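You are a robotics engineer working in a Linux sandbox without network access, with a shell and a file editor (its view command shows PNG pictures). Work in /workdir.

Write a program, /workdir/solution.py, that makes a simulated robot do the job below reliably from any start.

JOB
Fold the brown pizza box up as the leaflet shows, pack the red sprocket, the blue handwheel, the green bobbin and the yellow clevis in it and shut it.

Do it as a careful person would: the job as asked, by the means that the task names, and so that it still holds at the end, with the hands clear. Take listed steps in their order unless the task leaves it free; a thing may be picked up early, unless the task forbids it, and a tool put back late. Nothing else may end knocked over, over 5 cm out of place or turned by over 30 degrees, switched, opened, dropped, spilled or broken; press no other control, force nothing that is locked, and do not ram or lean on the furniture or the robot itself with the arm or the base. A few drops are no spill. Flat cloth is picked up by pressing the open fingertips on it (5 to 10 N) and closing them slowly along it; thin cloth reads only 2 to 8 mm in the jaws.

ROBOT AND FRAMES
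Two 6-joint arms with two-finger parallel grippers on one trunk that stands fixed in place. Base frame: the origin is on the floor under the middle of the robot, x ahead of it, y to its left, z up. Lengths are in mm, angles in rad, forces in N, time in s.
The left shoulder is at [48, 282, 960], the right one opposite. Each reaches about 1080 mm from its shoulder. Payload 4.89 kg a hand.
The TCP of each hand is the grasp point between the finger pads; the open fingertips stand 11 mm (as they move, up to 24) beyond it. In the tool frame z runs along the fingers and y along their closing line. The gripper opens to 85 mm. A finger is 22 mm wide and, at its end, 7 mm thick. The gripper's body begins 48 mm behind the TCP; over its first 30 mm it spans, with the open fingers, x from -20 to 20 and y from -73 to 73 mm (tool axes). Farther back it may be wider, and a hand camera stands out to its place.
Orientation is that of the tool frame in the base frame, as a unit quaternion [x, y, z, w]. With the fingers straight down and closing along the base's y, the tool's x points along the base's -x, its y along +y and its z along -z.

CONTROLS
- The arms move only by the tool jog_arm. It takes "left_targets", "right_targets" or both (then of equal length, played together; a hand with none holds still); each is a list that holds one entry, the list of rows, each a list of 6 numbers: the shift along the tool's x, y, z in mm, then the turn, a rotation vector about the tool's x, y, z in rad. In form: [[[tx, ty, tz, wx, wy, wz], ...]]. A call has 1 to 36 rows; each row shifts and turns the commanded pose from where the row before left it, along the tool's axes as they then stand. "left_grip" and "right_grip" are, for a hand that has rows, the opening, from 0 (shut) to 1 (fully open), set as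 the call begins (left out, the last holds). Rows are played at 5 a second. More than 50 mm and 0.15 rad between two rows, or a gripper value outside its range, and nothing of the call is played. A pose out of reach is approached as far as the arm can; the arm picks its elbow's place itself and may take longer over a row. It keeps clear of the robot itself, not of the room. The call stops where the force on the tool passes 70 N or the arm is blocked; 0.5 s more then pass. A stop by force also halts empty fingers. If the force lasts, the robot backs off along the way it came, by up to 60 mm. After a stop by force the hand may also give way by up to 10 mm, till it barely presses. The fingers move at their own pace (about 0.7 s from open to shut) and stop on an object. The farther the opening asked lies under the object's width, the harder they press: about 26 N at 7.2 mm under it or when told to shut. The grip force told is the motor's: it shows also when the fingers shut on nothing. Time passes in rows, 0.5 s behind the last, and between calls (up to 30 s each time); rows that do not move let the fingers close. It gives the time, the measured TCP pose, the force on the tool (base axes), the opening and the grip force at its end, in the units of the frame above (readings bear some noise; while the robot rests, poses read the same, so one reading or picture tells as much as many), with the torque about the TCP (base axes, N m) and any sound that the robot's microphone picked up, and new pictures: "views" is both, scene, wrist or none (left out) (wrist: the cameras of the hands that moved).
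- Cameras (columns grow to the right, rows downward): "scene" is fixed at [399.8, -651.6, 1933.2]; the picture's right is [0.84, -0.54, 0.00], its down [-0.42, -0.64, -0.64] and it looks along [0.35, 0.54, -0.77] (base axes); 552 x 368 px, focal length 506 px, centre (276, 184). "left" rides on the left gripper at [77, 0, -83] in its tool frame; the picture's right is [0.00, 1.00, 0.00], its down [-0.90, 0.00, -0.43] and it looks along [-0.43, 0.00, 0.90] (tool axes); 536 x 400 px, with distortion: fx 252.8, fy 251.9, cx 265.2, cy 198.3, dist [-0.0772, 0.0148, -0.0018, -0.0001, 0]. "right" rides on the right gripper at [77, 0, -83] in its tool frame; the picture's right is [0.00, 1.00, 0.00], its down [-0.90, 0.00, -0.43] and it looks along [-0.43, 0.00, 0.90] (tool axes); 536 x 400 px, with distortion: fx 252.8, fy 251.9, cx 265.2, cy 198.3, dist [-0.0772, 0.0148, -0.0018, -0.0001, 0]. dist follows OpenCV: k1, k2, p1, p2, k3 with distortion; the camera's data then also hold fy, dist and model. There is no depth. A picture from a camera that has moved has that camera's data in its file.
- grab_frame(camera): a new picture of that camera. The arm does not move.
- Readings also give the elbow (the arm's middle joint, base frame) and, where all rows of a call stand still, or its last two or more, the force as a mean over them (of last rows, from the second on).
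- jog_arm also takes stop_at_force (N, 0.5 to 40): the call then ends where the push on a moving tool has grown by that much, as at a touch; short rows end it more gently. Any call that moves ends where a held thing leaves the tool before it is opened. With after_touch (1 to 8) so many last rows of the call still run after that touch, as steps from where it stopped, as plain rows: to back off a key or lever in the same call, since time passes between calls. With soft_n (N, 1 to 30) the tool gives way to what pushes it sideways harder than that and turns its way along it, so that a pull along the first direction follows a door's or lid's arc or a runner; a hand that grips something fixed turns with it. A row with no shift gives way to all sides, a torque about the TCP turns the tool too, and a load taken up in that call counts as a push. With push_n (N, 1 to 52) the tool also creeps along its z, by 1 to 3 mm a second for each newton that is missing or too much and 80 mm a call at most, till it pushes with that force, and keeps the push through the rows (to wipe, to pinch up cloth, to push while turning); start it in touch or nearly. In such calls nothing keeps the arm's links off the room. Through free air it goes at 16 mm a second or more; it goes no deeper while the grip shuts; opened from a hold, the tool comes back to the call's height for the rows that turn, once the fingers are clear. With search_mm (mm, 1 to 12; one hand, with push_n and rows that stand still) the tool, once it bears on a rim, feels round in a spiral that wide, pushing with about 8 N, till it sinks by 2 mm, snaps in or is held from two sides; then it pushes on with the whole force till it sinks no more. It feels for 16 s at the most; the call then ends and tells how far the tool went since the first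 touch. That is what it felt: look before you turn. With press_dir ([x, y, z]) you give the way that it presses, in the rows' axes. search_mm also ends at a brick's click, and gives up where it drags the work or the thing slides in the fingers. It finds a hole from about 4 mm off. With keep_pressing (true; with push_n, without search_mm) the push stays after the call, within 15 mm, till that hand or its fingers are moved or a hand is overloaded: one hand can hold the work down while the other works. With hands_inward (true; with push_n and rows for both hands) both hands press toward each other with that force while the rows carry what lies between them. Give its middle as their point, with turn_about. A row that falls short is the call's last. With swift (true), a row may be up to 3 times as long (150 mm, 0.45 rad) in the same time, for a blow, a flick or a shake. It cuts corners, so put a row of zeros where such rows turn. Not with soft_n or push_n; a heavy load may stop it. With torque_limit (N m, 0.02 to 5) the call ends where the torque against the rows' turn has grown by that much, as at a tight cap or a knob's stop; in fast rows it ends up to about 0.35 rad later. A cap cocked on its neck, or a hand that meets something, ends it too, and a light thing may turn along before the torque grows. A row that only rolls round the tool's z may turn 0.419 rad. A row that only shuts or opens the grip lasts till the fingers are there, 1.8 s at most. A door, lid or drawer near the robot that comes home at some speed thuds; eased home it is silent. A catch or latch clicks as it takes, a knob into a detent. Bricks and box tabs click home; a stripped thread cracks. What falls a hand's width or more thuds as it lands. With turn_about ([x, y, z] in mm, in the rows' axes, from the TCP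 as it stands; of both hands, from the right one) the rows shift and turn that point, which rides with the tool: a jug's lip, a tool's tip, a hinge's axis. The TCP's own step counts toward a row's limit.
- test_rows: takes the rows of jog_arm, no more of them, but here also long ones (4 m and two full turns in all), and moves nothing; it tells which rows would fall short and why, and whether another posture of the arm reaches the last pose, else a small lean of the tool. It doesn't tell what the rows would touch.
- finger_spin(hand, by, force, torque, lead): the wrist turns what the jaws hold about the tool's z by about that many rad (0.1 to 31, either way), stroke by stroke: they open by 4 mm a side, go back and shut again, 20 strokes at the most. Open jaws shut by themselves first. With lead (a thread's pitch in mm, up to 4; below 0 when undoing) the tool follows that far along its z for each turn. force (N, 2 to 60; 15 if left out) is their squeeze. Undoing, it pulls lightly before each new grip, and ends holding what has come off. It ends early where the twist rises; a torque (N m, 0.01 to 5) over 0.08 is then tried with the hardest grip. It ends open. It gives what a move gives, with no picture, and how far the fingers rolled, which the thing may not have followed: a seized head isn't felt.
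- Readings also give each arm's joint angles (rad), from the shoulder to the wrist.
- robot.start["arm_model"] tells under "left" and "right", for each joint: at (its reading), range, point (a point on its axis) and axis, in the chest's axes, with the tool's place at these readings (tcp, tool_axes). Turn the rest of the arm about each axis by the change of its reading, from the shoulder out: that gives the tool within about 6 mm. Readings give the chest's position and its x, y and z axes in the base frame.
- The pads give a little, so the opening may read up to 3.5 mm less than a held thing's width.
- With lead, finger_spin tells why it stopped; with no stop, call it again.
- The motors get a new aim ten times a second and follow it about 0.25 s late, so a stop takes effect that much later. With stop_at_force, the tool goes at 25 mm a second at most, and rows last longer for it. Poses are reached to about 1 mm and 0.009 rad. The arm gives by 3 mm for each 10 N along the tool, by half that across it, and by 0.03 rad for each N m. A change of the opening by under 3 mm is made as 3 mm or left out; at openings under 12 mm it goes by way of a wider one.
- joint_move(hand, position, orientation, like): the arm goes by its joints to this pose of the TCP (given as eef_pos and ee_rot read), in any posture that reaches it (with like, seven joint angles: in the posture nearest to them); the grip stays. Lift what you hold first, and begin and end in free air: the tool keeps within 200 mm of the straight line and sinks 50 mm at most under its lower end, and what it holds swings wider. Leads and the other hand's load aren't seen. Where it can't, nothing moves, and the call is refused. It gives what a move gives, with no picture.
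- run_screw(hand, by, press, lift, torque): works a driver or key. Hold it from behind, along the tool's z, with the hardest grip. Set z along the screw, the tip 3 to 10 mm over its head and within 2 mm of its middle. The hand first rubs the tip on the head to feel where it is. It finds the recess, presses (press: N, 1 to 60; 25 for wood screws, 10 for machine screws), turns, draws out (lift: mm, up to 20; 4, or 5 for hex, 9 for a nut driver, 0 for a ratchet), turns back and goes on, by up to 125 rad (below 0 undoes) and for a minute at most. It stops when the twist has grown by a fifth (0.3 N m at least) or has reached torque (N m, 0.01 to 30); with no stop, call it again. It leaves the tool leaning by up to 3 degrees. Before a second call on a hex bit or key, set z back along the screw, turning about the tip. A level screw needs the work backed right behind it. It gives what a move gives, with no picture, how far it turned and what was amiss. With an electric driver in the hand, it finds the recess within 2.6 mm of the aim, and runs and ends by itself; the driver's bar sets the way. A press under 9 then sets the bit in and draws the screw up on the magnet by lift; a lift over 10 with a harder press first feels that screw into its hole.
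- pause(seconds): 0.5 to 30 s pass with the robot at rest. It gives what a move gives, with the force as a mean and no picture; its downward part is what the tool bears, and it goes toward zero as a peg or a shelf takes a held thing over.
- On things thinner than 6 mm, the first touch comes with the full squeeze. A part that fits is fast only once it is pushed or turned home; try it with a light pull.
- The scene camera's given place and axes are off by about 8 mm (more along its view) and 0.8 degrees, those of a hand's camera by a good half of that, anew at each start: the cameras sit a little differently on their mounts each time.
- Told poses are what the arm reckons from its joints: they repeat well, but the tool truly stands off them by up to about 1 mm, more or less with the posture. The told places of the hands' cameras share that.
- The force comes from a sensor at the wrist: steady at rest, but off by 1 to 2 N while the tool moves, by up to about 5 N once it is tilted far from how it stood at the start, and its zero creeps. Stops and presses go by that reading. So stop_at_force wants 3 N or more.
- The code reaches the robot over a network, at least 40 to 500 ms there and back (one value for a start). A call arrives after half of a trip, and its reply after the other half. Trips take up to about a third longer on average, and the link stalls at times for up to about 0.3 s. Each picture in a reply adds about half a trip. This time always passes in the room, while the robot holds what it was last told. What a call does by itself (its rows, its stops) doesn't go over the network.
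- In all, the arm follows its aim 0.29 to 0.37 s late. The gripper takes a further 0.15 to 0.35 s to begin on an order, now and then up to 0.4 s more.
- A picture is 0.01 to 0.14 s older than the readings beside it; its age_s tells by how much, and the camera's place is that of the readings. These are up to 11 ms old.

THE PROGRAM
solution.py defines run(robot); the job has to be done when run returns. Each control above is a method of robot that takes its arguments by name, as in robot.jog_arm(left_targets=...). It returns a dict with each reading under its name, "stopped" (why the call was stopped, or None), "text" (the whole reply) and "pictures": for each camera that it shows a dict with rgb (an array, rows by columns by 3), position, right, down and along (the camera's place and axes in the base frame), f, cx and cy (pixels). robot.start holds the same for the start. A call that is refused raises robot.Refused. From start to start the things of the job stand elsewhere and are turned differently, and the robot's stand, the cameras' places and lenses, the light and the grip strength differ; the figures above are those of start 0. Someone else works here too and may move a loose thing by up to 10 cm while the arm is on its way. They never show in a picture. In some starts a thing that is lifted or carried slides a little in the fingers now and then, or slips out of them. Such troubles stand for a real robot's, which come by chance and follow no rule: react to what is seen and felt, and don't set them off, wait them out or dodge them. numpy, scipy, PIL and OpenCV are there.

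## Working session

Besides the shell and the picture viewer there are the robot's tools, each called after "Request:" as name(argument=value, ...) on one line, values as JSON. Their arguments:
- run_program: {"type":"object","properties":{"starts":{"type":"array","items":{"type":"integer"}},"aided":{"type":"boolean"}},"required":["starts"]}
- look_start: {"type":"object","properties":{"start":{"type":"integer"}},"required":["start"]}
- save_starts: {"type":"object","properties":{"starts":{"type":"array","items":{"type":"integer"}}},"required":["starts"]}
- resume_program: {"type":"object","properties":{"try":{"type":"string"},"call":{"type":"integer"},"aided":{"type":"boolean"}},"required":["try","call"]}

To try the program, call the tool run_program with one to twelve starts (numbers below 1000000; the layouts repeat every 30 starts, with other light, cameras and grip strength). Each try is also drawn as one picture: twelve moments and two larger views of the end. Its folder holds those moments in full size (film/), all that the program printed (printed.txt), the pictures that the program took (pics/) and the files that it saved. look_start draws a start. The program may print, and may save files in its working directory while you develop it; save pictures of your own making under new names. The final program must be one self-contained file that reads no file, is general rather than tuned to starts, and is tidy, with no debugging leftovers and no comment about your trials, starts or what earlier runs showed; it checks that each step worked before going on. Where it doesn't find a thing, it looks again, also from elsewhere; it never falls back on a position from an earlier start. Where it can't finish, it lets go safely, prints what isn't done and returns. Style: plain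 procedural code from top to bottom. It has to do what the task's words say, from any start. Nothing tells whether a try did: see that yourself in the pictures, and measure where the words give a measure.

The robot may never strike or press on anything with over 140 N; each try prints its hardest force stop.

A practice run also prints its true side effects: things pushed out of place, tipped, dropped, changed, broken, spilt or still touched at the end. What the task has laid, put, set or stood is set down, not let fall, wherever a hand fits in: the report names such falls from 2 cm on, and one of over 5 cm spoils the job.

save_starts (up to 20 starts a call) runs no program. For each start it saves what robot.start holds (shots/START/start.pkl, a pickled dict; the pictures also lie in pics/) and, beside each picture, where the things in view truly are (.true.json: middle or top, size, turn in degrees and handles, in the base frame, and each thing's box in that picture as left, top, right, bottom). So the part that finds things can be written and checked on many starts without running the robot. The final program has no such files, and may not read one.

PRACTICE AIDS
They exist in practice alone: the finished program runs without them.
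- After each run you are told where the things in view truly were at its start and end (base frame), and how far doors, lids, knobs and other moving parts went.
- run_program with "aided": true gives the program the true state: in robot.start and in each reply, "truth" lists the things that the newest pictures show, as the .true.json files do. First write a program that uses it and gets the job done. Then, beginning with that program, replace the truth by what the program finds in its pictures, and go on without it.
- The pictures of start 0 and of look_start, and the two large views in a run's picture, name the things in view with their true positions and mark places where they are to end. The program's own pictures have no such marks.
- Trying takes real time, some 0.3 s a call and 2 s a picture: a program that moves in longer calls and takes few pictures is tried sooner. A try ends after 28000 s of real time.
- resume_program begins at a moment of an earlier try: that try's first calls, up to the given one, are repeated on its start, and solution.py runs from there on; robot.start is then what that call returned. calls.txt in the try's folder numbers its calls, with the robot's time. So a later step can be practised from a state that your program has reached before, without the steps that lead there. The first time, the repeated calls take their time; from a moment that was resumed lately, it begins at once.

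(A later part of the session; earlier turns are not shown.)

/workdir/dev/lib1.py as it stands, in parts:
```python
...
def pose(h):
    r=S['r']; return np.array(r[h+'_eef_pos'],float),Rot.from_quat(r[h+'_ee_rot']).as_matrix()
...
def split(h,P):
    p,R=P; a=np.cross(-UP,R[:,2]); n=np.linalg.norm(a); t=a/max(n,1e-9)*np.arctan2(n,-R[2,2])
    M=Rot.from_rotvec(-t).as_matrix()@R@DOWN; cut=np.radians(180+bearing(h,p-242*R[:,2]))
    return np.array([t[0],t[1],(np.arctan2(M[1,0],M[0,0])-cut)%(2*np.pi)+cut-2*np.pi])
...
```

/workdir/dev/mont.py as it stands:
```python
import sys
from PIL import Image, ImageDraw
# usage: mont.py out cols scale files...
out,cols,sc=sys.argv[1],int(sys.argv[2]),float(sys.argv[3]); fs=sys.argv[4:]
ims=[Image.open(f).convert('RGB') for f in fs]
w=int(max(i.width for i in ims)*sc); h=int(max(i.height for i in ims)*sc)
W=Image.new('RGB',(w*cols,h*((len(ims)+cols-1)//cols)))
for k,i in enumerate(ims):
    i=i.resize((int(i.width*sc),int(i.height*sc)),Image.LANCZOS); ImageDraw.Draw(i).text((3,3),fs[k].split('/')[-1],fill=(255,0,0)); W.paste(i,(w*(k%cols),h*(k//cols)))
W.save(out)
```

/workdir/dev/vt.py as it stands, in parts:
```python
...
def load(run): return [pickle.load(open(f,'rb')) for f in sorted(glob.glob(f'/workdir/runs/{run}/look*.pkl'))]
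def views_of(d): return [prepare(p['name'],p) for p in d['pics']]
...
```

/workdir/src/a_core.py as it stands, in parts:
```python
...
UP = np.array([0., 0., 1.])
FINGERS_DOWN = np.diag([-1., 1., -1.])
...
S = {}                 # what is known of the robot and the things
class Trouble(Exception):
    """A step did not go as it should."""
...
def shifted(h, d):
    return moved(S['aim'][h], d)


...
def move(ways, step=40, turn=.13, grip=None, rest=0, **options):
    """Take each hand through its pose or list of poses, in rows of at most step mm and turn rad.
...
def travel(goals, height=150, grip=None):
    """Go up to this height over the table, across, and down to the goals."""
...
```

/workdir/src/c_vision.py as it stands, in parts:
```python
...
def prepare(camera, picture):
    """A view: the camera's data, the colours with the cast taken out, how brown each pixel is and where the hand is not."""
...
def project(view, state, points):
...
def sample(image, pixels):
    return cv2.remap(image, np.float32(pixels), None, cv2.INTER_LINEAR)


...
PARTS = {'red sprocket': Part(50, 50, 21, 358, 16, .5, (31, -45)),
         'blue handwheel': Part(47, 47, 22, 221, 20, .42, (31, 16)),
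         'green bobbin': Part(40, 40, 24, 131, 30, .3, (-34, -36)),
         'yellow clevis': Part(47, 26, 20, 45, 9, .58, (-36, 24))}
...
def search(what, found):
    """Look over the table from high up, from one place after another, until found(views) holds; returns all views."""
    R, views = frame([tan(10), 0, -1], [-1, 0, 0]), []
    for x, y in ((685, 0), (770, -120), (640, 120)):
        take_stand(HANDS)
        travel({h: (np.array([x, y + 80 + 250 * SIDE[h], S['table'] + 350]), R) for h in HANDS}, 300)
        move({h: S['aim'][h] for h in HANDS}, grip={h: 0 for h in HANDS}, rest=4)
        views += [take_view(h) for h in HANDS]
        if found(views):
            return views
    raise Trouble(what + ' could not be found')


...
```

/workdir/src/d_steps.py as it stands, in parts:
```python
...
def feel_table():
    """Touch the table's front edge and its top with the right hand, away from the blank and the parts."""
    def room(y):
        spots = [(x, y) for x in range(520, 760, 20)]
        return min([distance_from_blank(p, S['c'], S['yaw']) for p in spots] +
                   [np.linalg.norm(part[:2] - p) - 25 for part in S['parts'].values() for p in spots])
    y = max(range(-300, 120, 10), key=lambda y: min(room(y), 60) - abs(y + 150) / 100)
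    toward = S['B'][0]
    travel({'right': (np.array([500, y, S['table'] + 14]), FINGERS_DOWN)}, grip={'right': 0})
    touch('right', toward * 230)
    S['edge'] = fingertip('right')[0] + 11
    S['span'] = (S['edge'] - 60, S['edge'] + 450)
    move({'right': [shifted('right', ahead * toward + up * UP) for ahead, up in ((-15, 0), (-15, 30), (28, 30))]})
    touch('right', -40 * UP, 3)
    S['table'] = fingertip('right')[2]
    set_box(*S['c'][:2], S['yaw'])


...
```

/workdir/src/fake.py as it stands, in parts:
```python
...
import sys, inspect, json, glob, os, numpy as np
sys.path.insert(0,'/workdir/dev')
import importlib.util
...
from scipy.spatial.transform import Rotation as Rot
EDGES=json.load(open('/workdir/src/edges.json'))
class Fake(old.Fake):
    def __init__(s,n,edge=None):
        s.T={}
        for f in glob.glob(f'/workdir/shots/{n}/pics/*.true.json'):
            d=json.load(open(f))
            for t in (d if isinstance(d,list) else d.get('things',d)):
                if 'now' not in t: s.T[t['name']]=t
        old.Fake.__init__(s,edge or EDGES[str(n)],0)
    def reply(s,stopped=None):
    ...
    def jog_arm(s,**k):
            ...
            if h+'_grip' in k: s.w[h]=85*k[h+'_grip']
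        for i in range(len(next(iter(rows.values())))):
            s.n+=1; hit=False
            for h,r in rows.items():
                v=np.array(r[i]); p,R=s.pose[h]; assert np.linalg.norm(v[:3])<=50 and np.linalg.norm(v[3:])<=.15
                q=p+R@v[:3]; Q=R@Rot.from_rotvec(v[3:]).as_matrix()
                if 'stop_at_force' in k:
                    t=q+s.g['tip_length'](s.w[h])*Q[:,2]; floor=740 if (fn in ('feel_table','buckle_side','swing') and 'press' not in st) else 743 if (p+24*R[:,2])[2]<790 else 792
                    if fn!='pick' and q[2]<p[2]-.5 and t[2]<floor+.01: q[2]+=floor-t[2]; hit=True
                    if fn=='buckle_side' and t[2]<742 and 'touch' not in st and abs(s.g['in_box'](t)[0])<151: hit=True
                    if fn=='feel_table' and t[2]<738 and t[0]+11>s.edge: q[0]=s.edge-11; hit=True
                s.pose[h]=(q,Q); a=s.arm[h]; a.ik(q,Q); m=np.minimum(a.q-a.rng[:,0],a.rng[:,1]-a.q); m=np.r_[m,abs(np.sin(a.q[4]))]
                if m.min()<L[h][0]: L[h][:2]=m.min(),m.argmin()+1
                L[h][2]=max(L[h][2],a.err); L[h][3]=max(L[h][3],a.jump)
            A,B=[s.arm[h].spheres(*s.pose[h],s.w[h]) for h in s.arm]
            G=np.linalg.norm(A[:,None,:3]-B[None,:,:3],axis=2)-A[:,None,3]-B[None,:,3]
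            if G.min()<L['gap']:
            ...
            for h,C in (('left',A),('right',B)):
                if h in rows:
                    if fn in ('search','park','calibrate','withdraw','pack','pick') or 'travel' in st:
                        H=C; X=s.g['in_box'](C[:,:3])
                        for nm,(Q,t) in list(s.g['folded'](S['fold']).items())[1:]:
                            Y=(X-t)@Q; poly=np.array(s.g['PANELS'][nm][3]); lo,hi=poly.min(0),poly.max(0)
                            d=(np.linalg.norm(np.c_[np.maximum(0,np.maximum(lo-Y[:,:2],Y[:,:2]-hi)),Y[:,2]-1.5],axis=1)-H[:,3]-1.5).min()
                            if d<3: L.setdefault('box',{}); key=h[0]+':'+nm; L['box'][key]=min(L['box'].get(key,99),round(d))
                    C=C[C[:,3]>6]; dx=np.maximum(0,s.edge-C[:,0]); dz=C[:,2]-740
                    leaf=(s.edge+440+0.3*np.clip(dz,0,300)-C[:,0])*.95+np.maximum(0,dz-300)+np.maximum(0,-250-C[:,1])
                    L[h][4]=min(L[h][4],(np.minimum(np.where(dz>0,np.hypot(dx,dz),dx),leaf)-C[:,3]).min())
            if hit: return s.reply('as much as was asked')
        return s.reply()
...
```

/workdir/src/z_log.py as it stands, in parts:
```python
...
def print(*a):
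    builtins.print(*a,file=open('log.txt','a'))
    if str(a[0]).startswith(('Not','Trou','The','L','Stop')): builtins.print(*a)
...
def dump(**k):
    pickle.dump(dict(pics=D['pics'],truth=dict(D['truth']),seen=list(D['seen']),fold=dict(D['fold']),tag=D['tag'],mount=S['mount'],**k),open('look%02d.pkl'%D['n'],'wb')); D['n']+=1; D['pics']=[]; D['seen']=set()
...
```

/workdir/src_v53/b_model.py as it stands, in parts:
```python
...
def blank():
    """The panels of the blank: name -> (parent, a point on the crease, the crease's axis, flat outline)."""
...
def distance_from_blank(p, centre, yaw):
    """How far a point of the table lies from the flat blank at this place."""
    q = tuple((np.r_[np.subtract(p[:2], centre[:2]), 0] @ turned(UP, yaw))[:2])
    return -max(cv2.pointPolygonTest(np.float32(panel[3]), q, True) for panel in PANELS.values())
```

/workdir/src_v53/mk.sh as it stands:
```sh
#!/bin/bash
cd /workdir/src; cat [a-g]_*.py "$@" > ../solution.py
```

View /workdir/runs/056_start835/film.png

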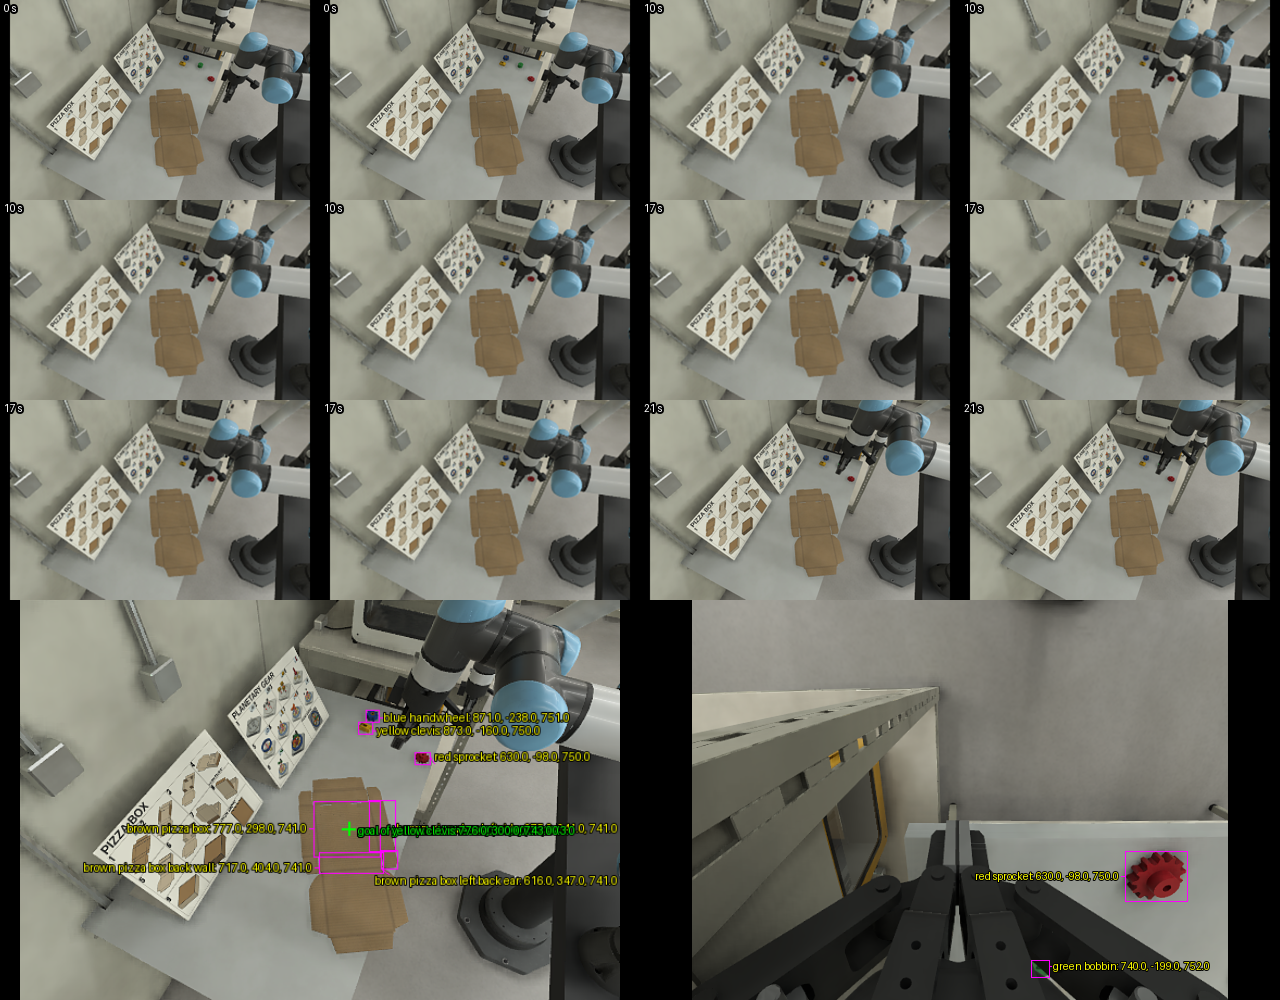

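View /tmp/m.png

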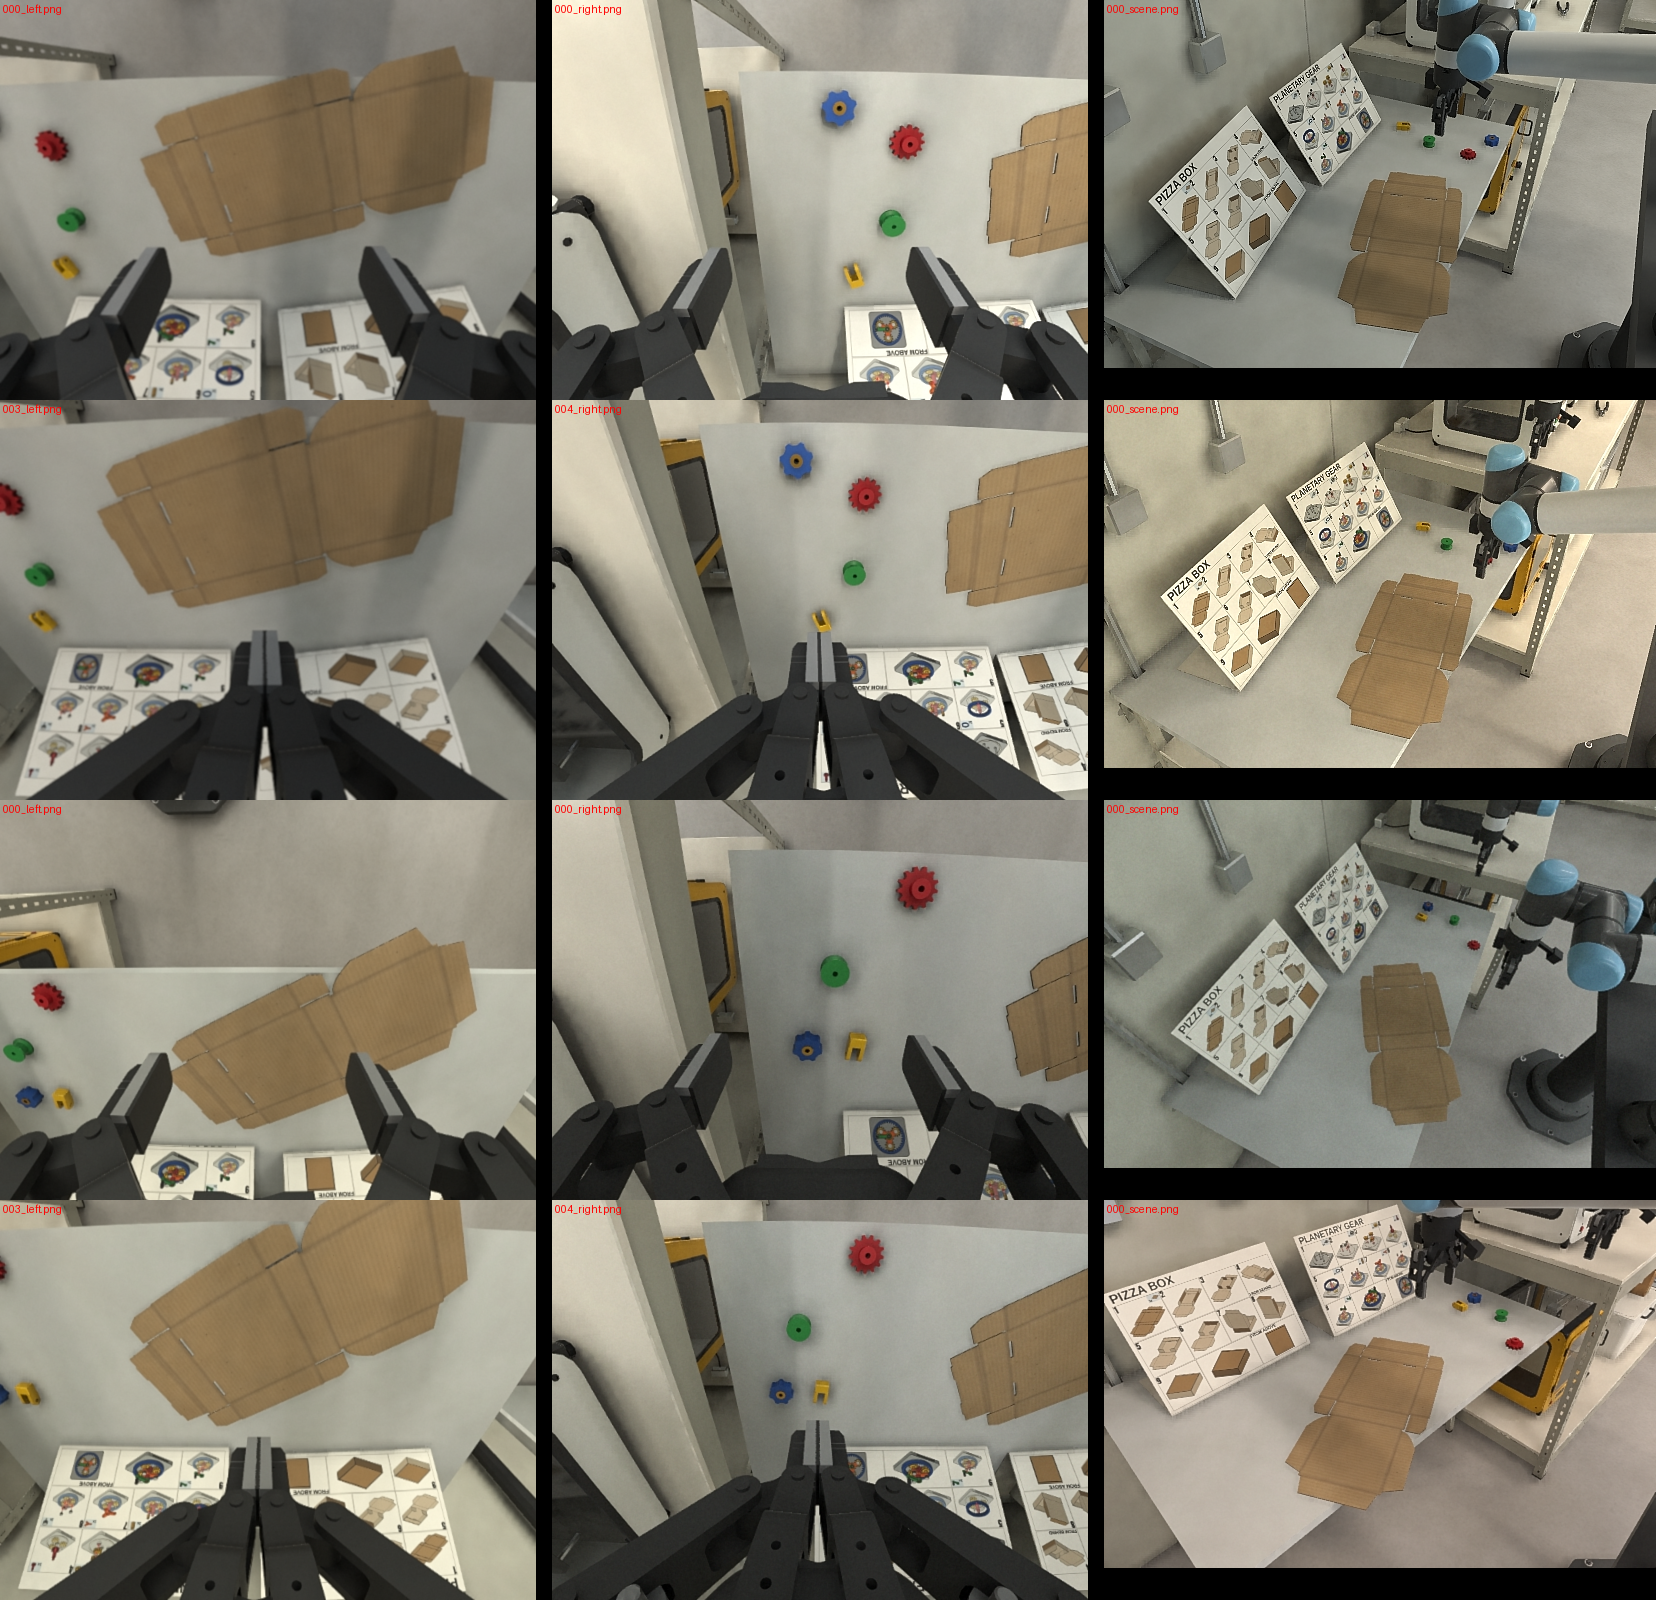

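```bash
cd /workdir; cat > /tmp/t.py <<'EOF'
import json,numpy as np,cv2
np.set_printoptions(precision=0,suppress=True)
def ray(f,px):
    c=json.load(open(f+'.json')); K=np.array([[c['f'] if 'f' in c else c['fx'],0,c['cx']],[0,c.get('fy',c.get('f')),c['cy']],[0,0,1]])
    u=cv2.undistortPoints(np.float64([[px]]),K,np.float64(c.get('dist',np.zeros(5))))[0,0]
    return np.array(c['position']),np.r_[u,1]@np.array([c['right'],c['down'],c['along']])
def show(tag,f,px,zs=(850,880,910,940)):
    p,d=ray(f,px); print(tag,p,[ (p+d*(z-p[2])/d[2]).round() for z in zs])
r='runs/056_start835/pics/'; q='runs/056_start866/pics/'
print(list(json.load(open(r+'000_right.json'))))
show('25 edge r0',r+'000_right',(80,0)); show('25 edge r0',r+'000_right',(148,235))
show('25 edge r4',r+'004_right',(51,0)); show('25 edge r4',r+'004_right',(150,280))
import glob
s=glob.glob('shots/25/pics/*scene.png')[0][:-4]
show('25 corner scene',s,(504,102)); show('25 printer foot',s,(472,45)); show('25 printer foot',s,(375,22))
show('25 table corner',r+'004_right',(150,22),(740,))
show('26 edge r0',q+'000_right',(60,0)); show('26 edge r0',q+'000_right',(145,250)); show('26 edge r4',q+'004_right',(45,0)); show('26 edge r4',q+'004_right',(150,280))
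show('26 corner scene',q+'000_scene',(458,83)); show('26 table corner',q+'004_right',(149,25),(740,))
s=glob.glob('shots/26/pics/*scene.png')[0][:-4]; show('26 printer foot',s,(415,58)); show('26 printer foot',s,(330,42))
EOF
python3 /tmp/t.py; python3 dev/mont.py /tmp/m.png 6 .5 $(for i in $(seq 0 29); do ls shots/$i/pics/*scene.png; done)
```

```text
['position', 'right', 'down', 'along', 'f', 'cx', 'cy', 'fy', 'dist', 'model', 'age_s']
25 edge r0 [ 622. -223. 1084.] [array([ 560., -369.,  850.]), array([ 568., -351.,  880.]), array([ 576., -332.,  910.]), array([ 584., -313.,  940.])]
25 edge r0 [ 622. -223. 1084.] [array([ 780., -355.,  850.]), array([ 760., -338.,  880.]), array([ 739., -322.,  910.]), array([ 719., -305.,  940.])]
25 edge r4 [ 595. -169. 1160.] [array([ 566., -386.,  850.]), array([ 569., -365.,  880.]), array([ 572., -344.,  910.]), array([ 574., -323.,  940.])]
25 edge r4 [ 595. -169. 1160.] [array([1016., -401.,  850.]), array([ 975., -378.,  880.]), array([ 934., -356.,  910.]), array([ 893., -333.,  940.])]
25 corner scene [ 213.  866. 1411.] [array([ 507., -333.,  850.]), array([ 491., -269.,  880.]), array([ 475., -205.,  910.]), array([ 460., -140.,  940.])]
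25 printer foot [ 213.  866. 1411.] [array([ 770., -688.,  850.]), array([ 740., -605.,  880.]), array([ 711., -522.,  910.]), array([ 681., -439.,  940.])]
25 printer foot [ 213.  866. 1411.] [array([1171., -646.,  850.]), array([1120., -565.,  880.]), array([1068., -484.,  910.]), array([1017., -404.,  940.])]
25 table corner [ 595. -169. 1160.] [array([ 587., -330.,  740.])]
26 edge r0 [ 604. -228. 1120.] [array([ 533., -416.,  850.]), array([ 541., -396.,  880.]), array([ 548., -375.,  910.]), array([ 556., -354.,  940.])]
26 edge r0 [ 604. -228. 1120.] [array([ 812., -391.,  850.]), array([ 789., -373.,  880.]), array([ 765., -355.,  910.]), array([ 742., -337.,  940.])]
26 edge r4 [ 595. -170. 1160.] [array([ 568., -393.,  850.]), array([ 571., -372.,  880.]), array([ 573., -350.,  910.]), array([ 576., -328.,  940.])]
26 edge r4 [ 595. -170. 1160.] [array([1021., -403.,  850.]), array([ 980., -380.,  880.]), array([ 939., -358.,  910.]), array([ 897., -335.,  940.])]
26 corner scene [ 389. 1262. 1689.] [array([ 475., -497.,  850.]), array([ 472., -434.,  880.]), array([ 469., -371.,  910.]), array([ 466., -308.,  940.])]
26 table corner [ 595. -170. 1160.] [array([ 594., -333.,  740.])]
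26 printer foot [ 316. 1182. 1727.] [array([ 748., -574.,  850.]), array([ 734., -514.,  880.]), array([ 719., -453.,  910.]), array([ 704., -393.,  940.])]
26 printer foot [ 316. 1182. 1727.] [array([1081., -534.,  850.]), array([1055., -476.,  880.]), array([1029., -417.,  910.]), array([1003., -358.,  940.])]
```

View /tmp/m.png

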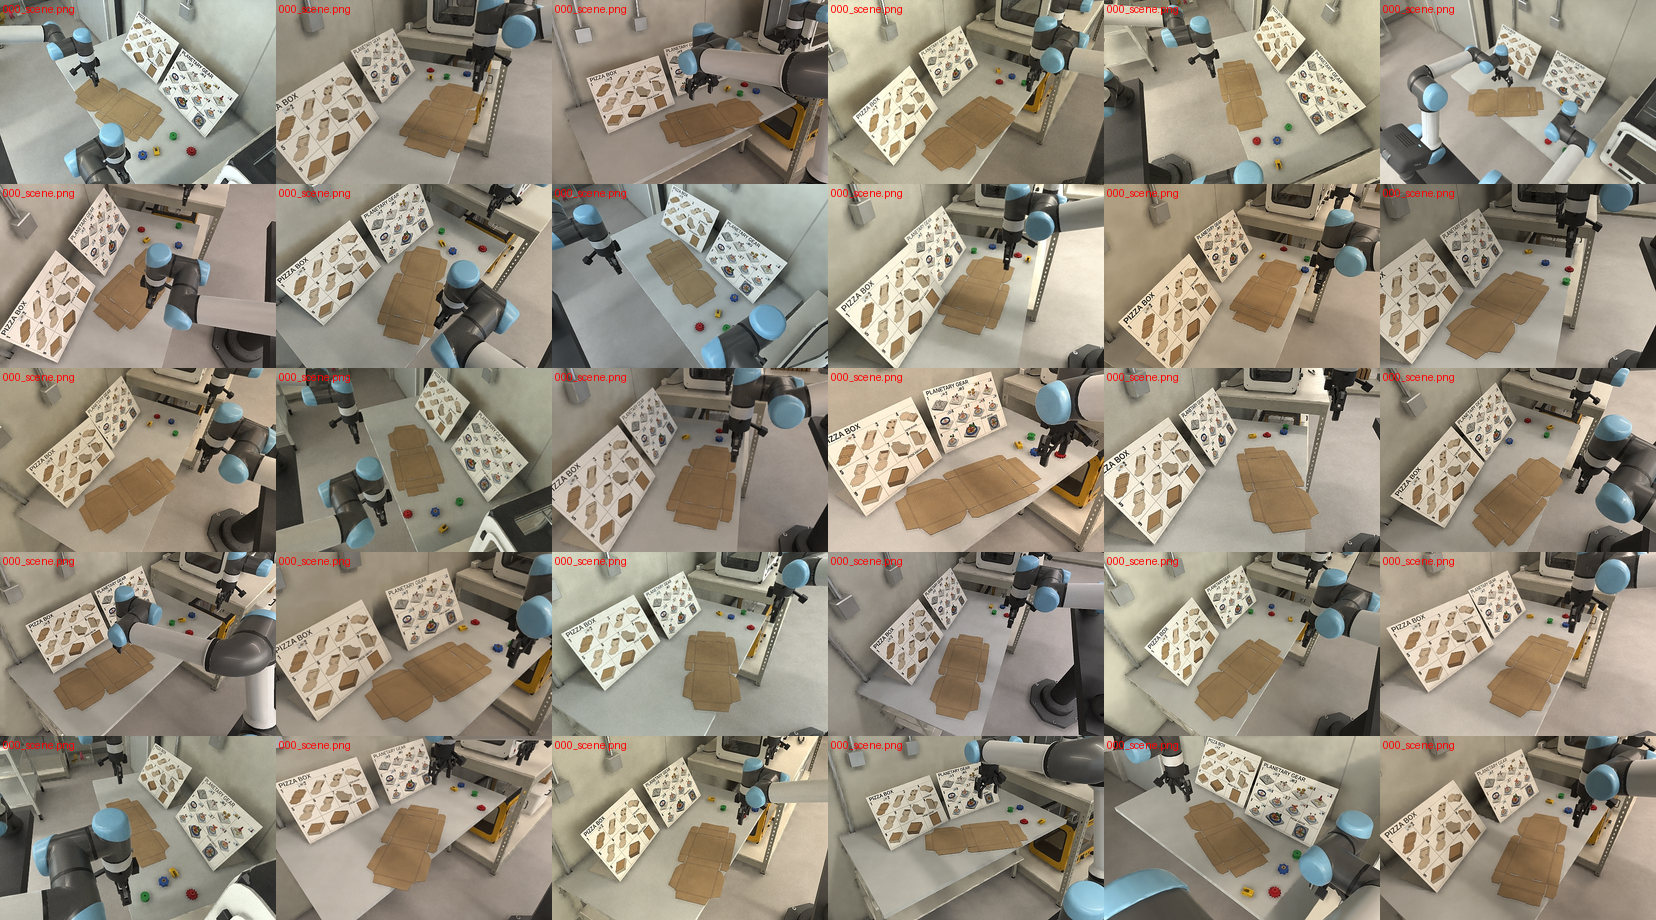

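```bash
cd /workdir
cat > /tmp/e.py <<'EOF'
import sys; sys.path.insert(0,'/workdir/dev')
from vt import *
import json
E=json.load(open('/workdir/src/edges.json')); T=[]
for n in range(30):
    st=pickle.load(open(f'/workdir/shots/{n}/start.pkl','rb')); v=prepare('right',st['pictures']['right'])
    fs=sorted(glob.glob('/workdir/runs/0[345]*_start*/look00.pkl')); fs=[f for f in fs if int(f.split('start')[1].split('/')[0])%30==n and f.split('/')[3][:3] in('038','041','051','056')]
    if fs:
        d=pickle.load(open(fs[-1],'rb')); v=views_of(d)[1]
    ys=np.arange(-560,-160,1.5); xs=E[str(n)]+np.arange(-20,100,1.5)
    P=np.array([(x,y,740.) for x in xs for y in ys]); px=project(v,{},P).reshape(len(xs),len(ys),2)
    im=np.uint8(np.clip(sample(v['rgb'],px),0,255))[:,:,::-1].copy()
    for y in range(-550,-160,50): cv2.line(im,(int((y+560)/1.5),0),(int((y+560)/1.5),6+6*(y%100==0)),(0,0,255))
    tr={}
    for f in glob.glob(f'/workdir/shots/{n}/pics/*.true.json'):
        d=json.load(open(f))
        for t in (d if isinstance(d,list) else d.get('things',d)): tr[t['name']]=t
    my=min(tr[k]['centre'][1] for k in PARTS if k in tr)
    cv2.putText(im,'%d: %d'%(n,my),(180,75),0,.45,(0,0,255),1); T.append(cv2.copyMakeBorder(im,2,2,2,2,0))
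    print(n,my,[ (k,t['centre']) for k,t in tr.items() if 'printer' in k],end='; ')
cv2.imwrite('/tmp/m.png',np.vstack([np.hstack(T[i:i+5]) for i in range(0,30,5)]))
EOF
python3 /tmp/e.py
```

```text
0 -289.0 []; 1 -287.0 []; 2 -195.0 []; 3 -176.0 []; 4 -283.0 []; 5 -241.0 []; 6 -370.0 []; 7 -353.0 []; 8 -230.0 [('far box printer door', [685.0, -725.0, 1158.0])]; 9 -219.0 []; 10 -410.0 []; 11 -197.0 []; 12 -323.0 []; 13 -266.0 []; 14 -290.0 []; 15 -169.0 [('far box printer door', [685.0, -675.0, 1158.0])]; 16 -365.0 []; 17 -404.0 []; 18 -342.0 []; 19 -243.0 []; 20 -374.0 [('far box printer door', [735.0, -775.0, 1158.0])]; 21 -281.0 []; 22 -361.0 []; 23 -310.0 []; 24 -241.0 []; 25 -238.0 []; 26 -197.0 []; 27 -208.0 [('far box printer door', [685.0, -675.0, 1158.0])]; 28 -174.0 []; 29 -296.0 []; 
```

View /tmp/m.png

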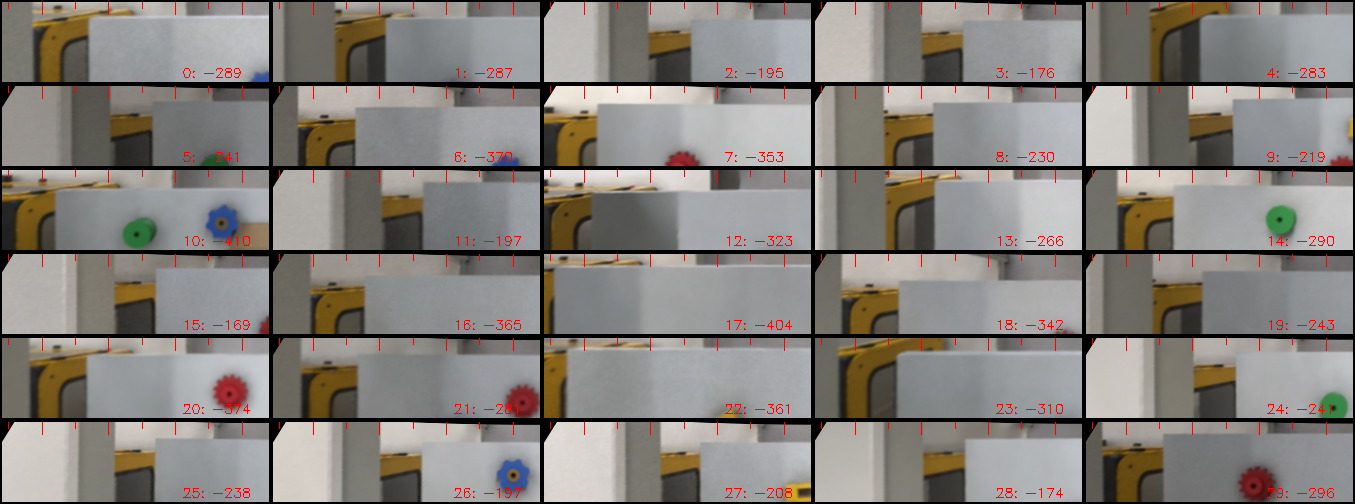

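```bash
cd /workdir; python3 - <<'EOF'
import json,sys
sys.path.insert(0,'/workdir/dev'); from sub import sub
m=[-430,-390,-340,-338,-389,-333,-435,-479,-381,-340,-480,-333,-488,-381,-428,-330,-422,-543,-434,-386,-431,-432,-525,-434,-335,-330,-335,-330,-335,-444]
json.dump([-334+50*round((v+334)/50) for v in m],open('src/ends.json','w'))
sub('fake.py',"        old.Fake.__init__(s,edge or EDGES[str(n)],0)","        old.Fake.__init__(s,edge or EDGES[str(n)],0); s.end=json.load(open('/workdir/src/ends.json'))[n]")
sub('fake.py',"                    C=C[C[:,3]>6]; dx=","""                    for nm,(x0,y0,z0) in (('bench',(s.edge-110,s.end-16,905)),('printer',(s.edge+95,s.end-120,1420))):
                        d=np.linalg.norm(np.maximum(0,np.c_[x0-C[:,0],C[:,1]-y0,C[:,2]-z0]),axis=1)-C[:,3]
                        if d.min()<25: L.setdefault('box',{}); L['box'][nm]=min(L['box'].get(nm,(99,)),(round(d.min()),[int(v) for v in (C[d.argmin(),:3]-s.pose[h][0])@s.pose[h][1]]))
                    C=C[C[:,3]>6]; dx=""")
sub('d_steps.py','''    """Touch the table's front edge and its top with the right hand, away from the blank and the parts."""''','''    """Touch the table's front edge and its top with the right hand, at a free spot between the parts and the blank."""''')
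sub('d_steps.py','''    y = max(range(-300, 120, 10), key=lambda y: min(room(y), 60) - abs(y + 150) / 100)
    toward = S['B'][0]
    travel({'right': (np.array([500, y, S['table'] + 14]), FINGERS_DOWN)}, grip={'right': 0})
''','''    y = max(np.arange(min(part[1] for part in S['parts'].values()), 120, 10), key=lambda y: min(room(y), 45) - abs(y + 60) / 100)
    toward = S['B'][0]
    travel({'right': (np.array([500, y, S['table'] + 150]), FINGERS_DOWN)}, grip={'right': 0})
    if move({'right': shifted('right', -136 * UP)}, stop_at_force=6):
        raise Trouble('there is no room in front of the table')
''')
sub('c_vision.py',"((685, 0), (770, -120), (640, 120))","((685, 0), (750, -50), (640, 120))")
sub('fake.py',"if fn!='pick' and q[2]<p[2]-.5 and t[2]<floor+.01:","if fn!='pick' and q[2]<p[2]-.5 and t[2]<floor+.01 and not (fn=='feel_table' and t[0]<s.edge):")
EOF
cat > /tmp/fy.py <<'EOF'
import sys; sys.path.insert(0,'/workdir/dev')
from vt import *
import json
E=json.load(open('/workdir/src/edges.json')); N=json.load(open('/workdir/src/ends.json'))
for n in range(30):
    tr={}
    for f in glob.glob(f'/workdir/shots/{n}/pics/*.true.json'):
        d=json.load(open(f))
        for t in (d if isinstance(d,list) else d.get('things',d)): tr[t['name']]=t
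    b=tr['brown pizza box']; parts=[np.array(tr[k]['centre'][:2]) for k in PARTS]
    def room(y):
        spots=[(x,y) for x in range(520,760,20)]
        return min([distance_from_blank(p,b['centre'],b['yaw']) for p in spots]+[np.linalg.norm(q-p)-25 for q in parts for p in spots])
    y=max(np.arange(min(q[1] for q in parts),120,10),key=lambda y:min(room(y),45)-abs(y+60)/100)
    print('%d: y %d room %d end %d |'%(n,y,room(y),y-N[n]),end=' ')
EOF
python3 /tmp/fy.py
```

```text
0: y -249 room 54 end 185 | 1: y -197 room 54 end 187 | 2: y -145 room 47 end 189 | 3: y -36 room 46 end 298 | 4: y -193 room 49 end 191 | 5: y -41 room 48 end 293 | 6: y -280 room 48 end 154 | 7: y -153 room 47 end 331 | 8: y -200 room 42 end 184 | 9: y -219 room 20 end 115 | 10: y -410 room 34 end 74 | 11: y -167 room 53 end 167 | 12: y -63 room 102 end 421 | 13: y -216 room 47 end 168 | 14: y -130 room 19 end 304 | 15: y -19 room 38 end 315 | 16: y -155 room 49 end 279 | 17: y -184 room 51 end 350 | 18: y -62 room 99 end 372 | 19: y -73 room 29 end 311 | 20: y -114 room 53 end 320 | 21: y -61 room 89 end 373 | 22: y -61 room 74 end 473 | 23: y -80 room 48 end 354 | 24: y -81 room 41 end 253 | 25: y -28 room 45 end 306 | 26: y -17 room 51 end 317 | 27: y -138 room 15 end 196 | 28: y -134 room 16 end 200 | 29: y -106 room 48 end 328 | 
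```

```bash
cd /workdir; python3 - <<'EOF'
import json,sys
sys.path.insert(0,'/workdir/dev'); from sub import sub
sub('d_steps.py','''        spots = [(x, y) for x in range(520, 760, 20)]''','''        spots = [(x, y) for x in np.arange(520, min(760, nearest + 30), 20)]''')
sub('d_steps.py','''    y = max(np.arange(min(part[1] for part in S['parts'].values()), 120, 10), key=lambda y: min(room(y), 45) - abs(y + 60) / 100)
''','''    nearest, rightmost, _ = np.min(list(S['parts'].values()), axis=0)
    y = max(np.arange(rightmost, 120, 10), key=lambda y: min(room(y), 35) - abs(y + 60) / 15)
''')
s=open('/tmp/fy.py').read().replace("range(520,760,20)","np.arange(520,min(760,min(q[0] for q in parts)+30),20)").replace("45)-abs(y+60)/100","35)-abs(y+60)/15"); open('/tmp/fy.py','w').write(s)
EOF
python3 /tmp/fy.py; cd src; ./mk.sh;  (python3 fake.py 25 26 6 16 20 10 > /tmp/f1.txt 2>&1 &  python3 fake.py 24 5 9 11 7 17 > /tmp/f2.txt 2>&1; wait); echo; cat /tmp/f1.txt /tmp/f2.txt | sed -E 's/gap [0-9]+ //; s/[lr] j[0-9] [0-9.]+ err 0 jump [0-9.]+ room [0-9]+;//g' | cut -c1-200
```

```text
0: y -109 room 35 end 325 | 1: y -177 room 34 end 207 | 2: y -135 room 43 end 199 | 3: y -56 room 55 end 278 | 4: y -73 room 32 end 311 | 5: y -51 room 38 end 283 | 6: y -270 room 38 end 164 | 7: y -63 room 44 end 421 | 8: y -60 room 44 end 324 | 9: y -59 room 38 end 275 | 10: y -290 room 35 end 194 | 11: y 3 room 41 end 337 | 12: y -63 room 102 end 421 | 13: y -56 room 36 end 328 | 14: y -140 room 34 end 294 | 15: y -59 room 41 end 275 | 16: y -135 room 37 end 299 | 17: y -174 room 41 end 360 | 18: y -62 room 99 end 372 | 19: y -73 room 29 end 311 | 20: y -84 room 36 end 350 | 21: y -61 room 99 end 373 | 22: y -61 room 74 end 473 | 23: y -70 room 38 end 364 | 24: y -71 room 39 end 263 | 25: y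 -38 room 35 end 296 | 26: y -37 room 36 end 297 | 27: y -68 room 35 end 266 | 28: y -34 room 30 end 300 | 29: y -56 room 36 end 378 | 
== start 25 edge 584 box [745 170] rows 3131
== start 26 edge 584 box [745 170] rows 3139
== start 6 edge 584 box [745 170] rows 3205
   packing the green bobbin pick   {'bench': (16, [84, 5, -94])}
   packing the green bobbin pack   {'bench': (16, [84, 5, -94])}
== start 16 edge 584 box [745 170] rows 3137
   packing the green bobbin pick   {'bench': (22, [84, 6, -94])}
   packing the green bobbin pack   {'bench': (22, [84, 6, -94])}
== start 20 edge 629 box [741. 170.] rows 3072
   packing the green bobbin pick   {'bench': (12, [84, 5, -94])}
   packing the green bobbin pack   {'bench': (12, [84, 5, -94])}
== start 10 edge 629 box [741. 170.] rows 3183
   packing the red sprocket pick   {'bench': (14, [-9, 175, -212])}
== start 24 edge 584 box [745 170] rows 3228
   packing the red sprocket pick   {'bench': (12, [-19, 158, -216])}
== start 5 edge 584 box [745 170] rows 3113
== start 9 edge 584 box [745 170] rows 3247
== start 11 edge 584 box [745. 272.] rows 3274
== start 7 edge 584 box [745 170] rows 3249
== start 17 edge 639 box [751. 170.] rows 3103
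```

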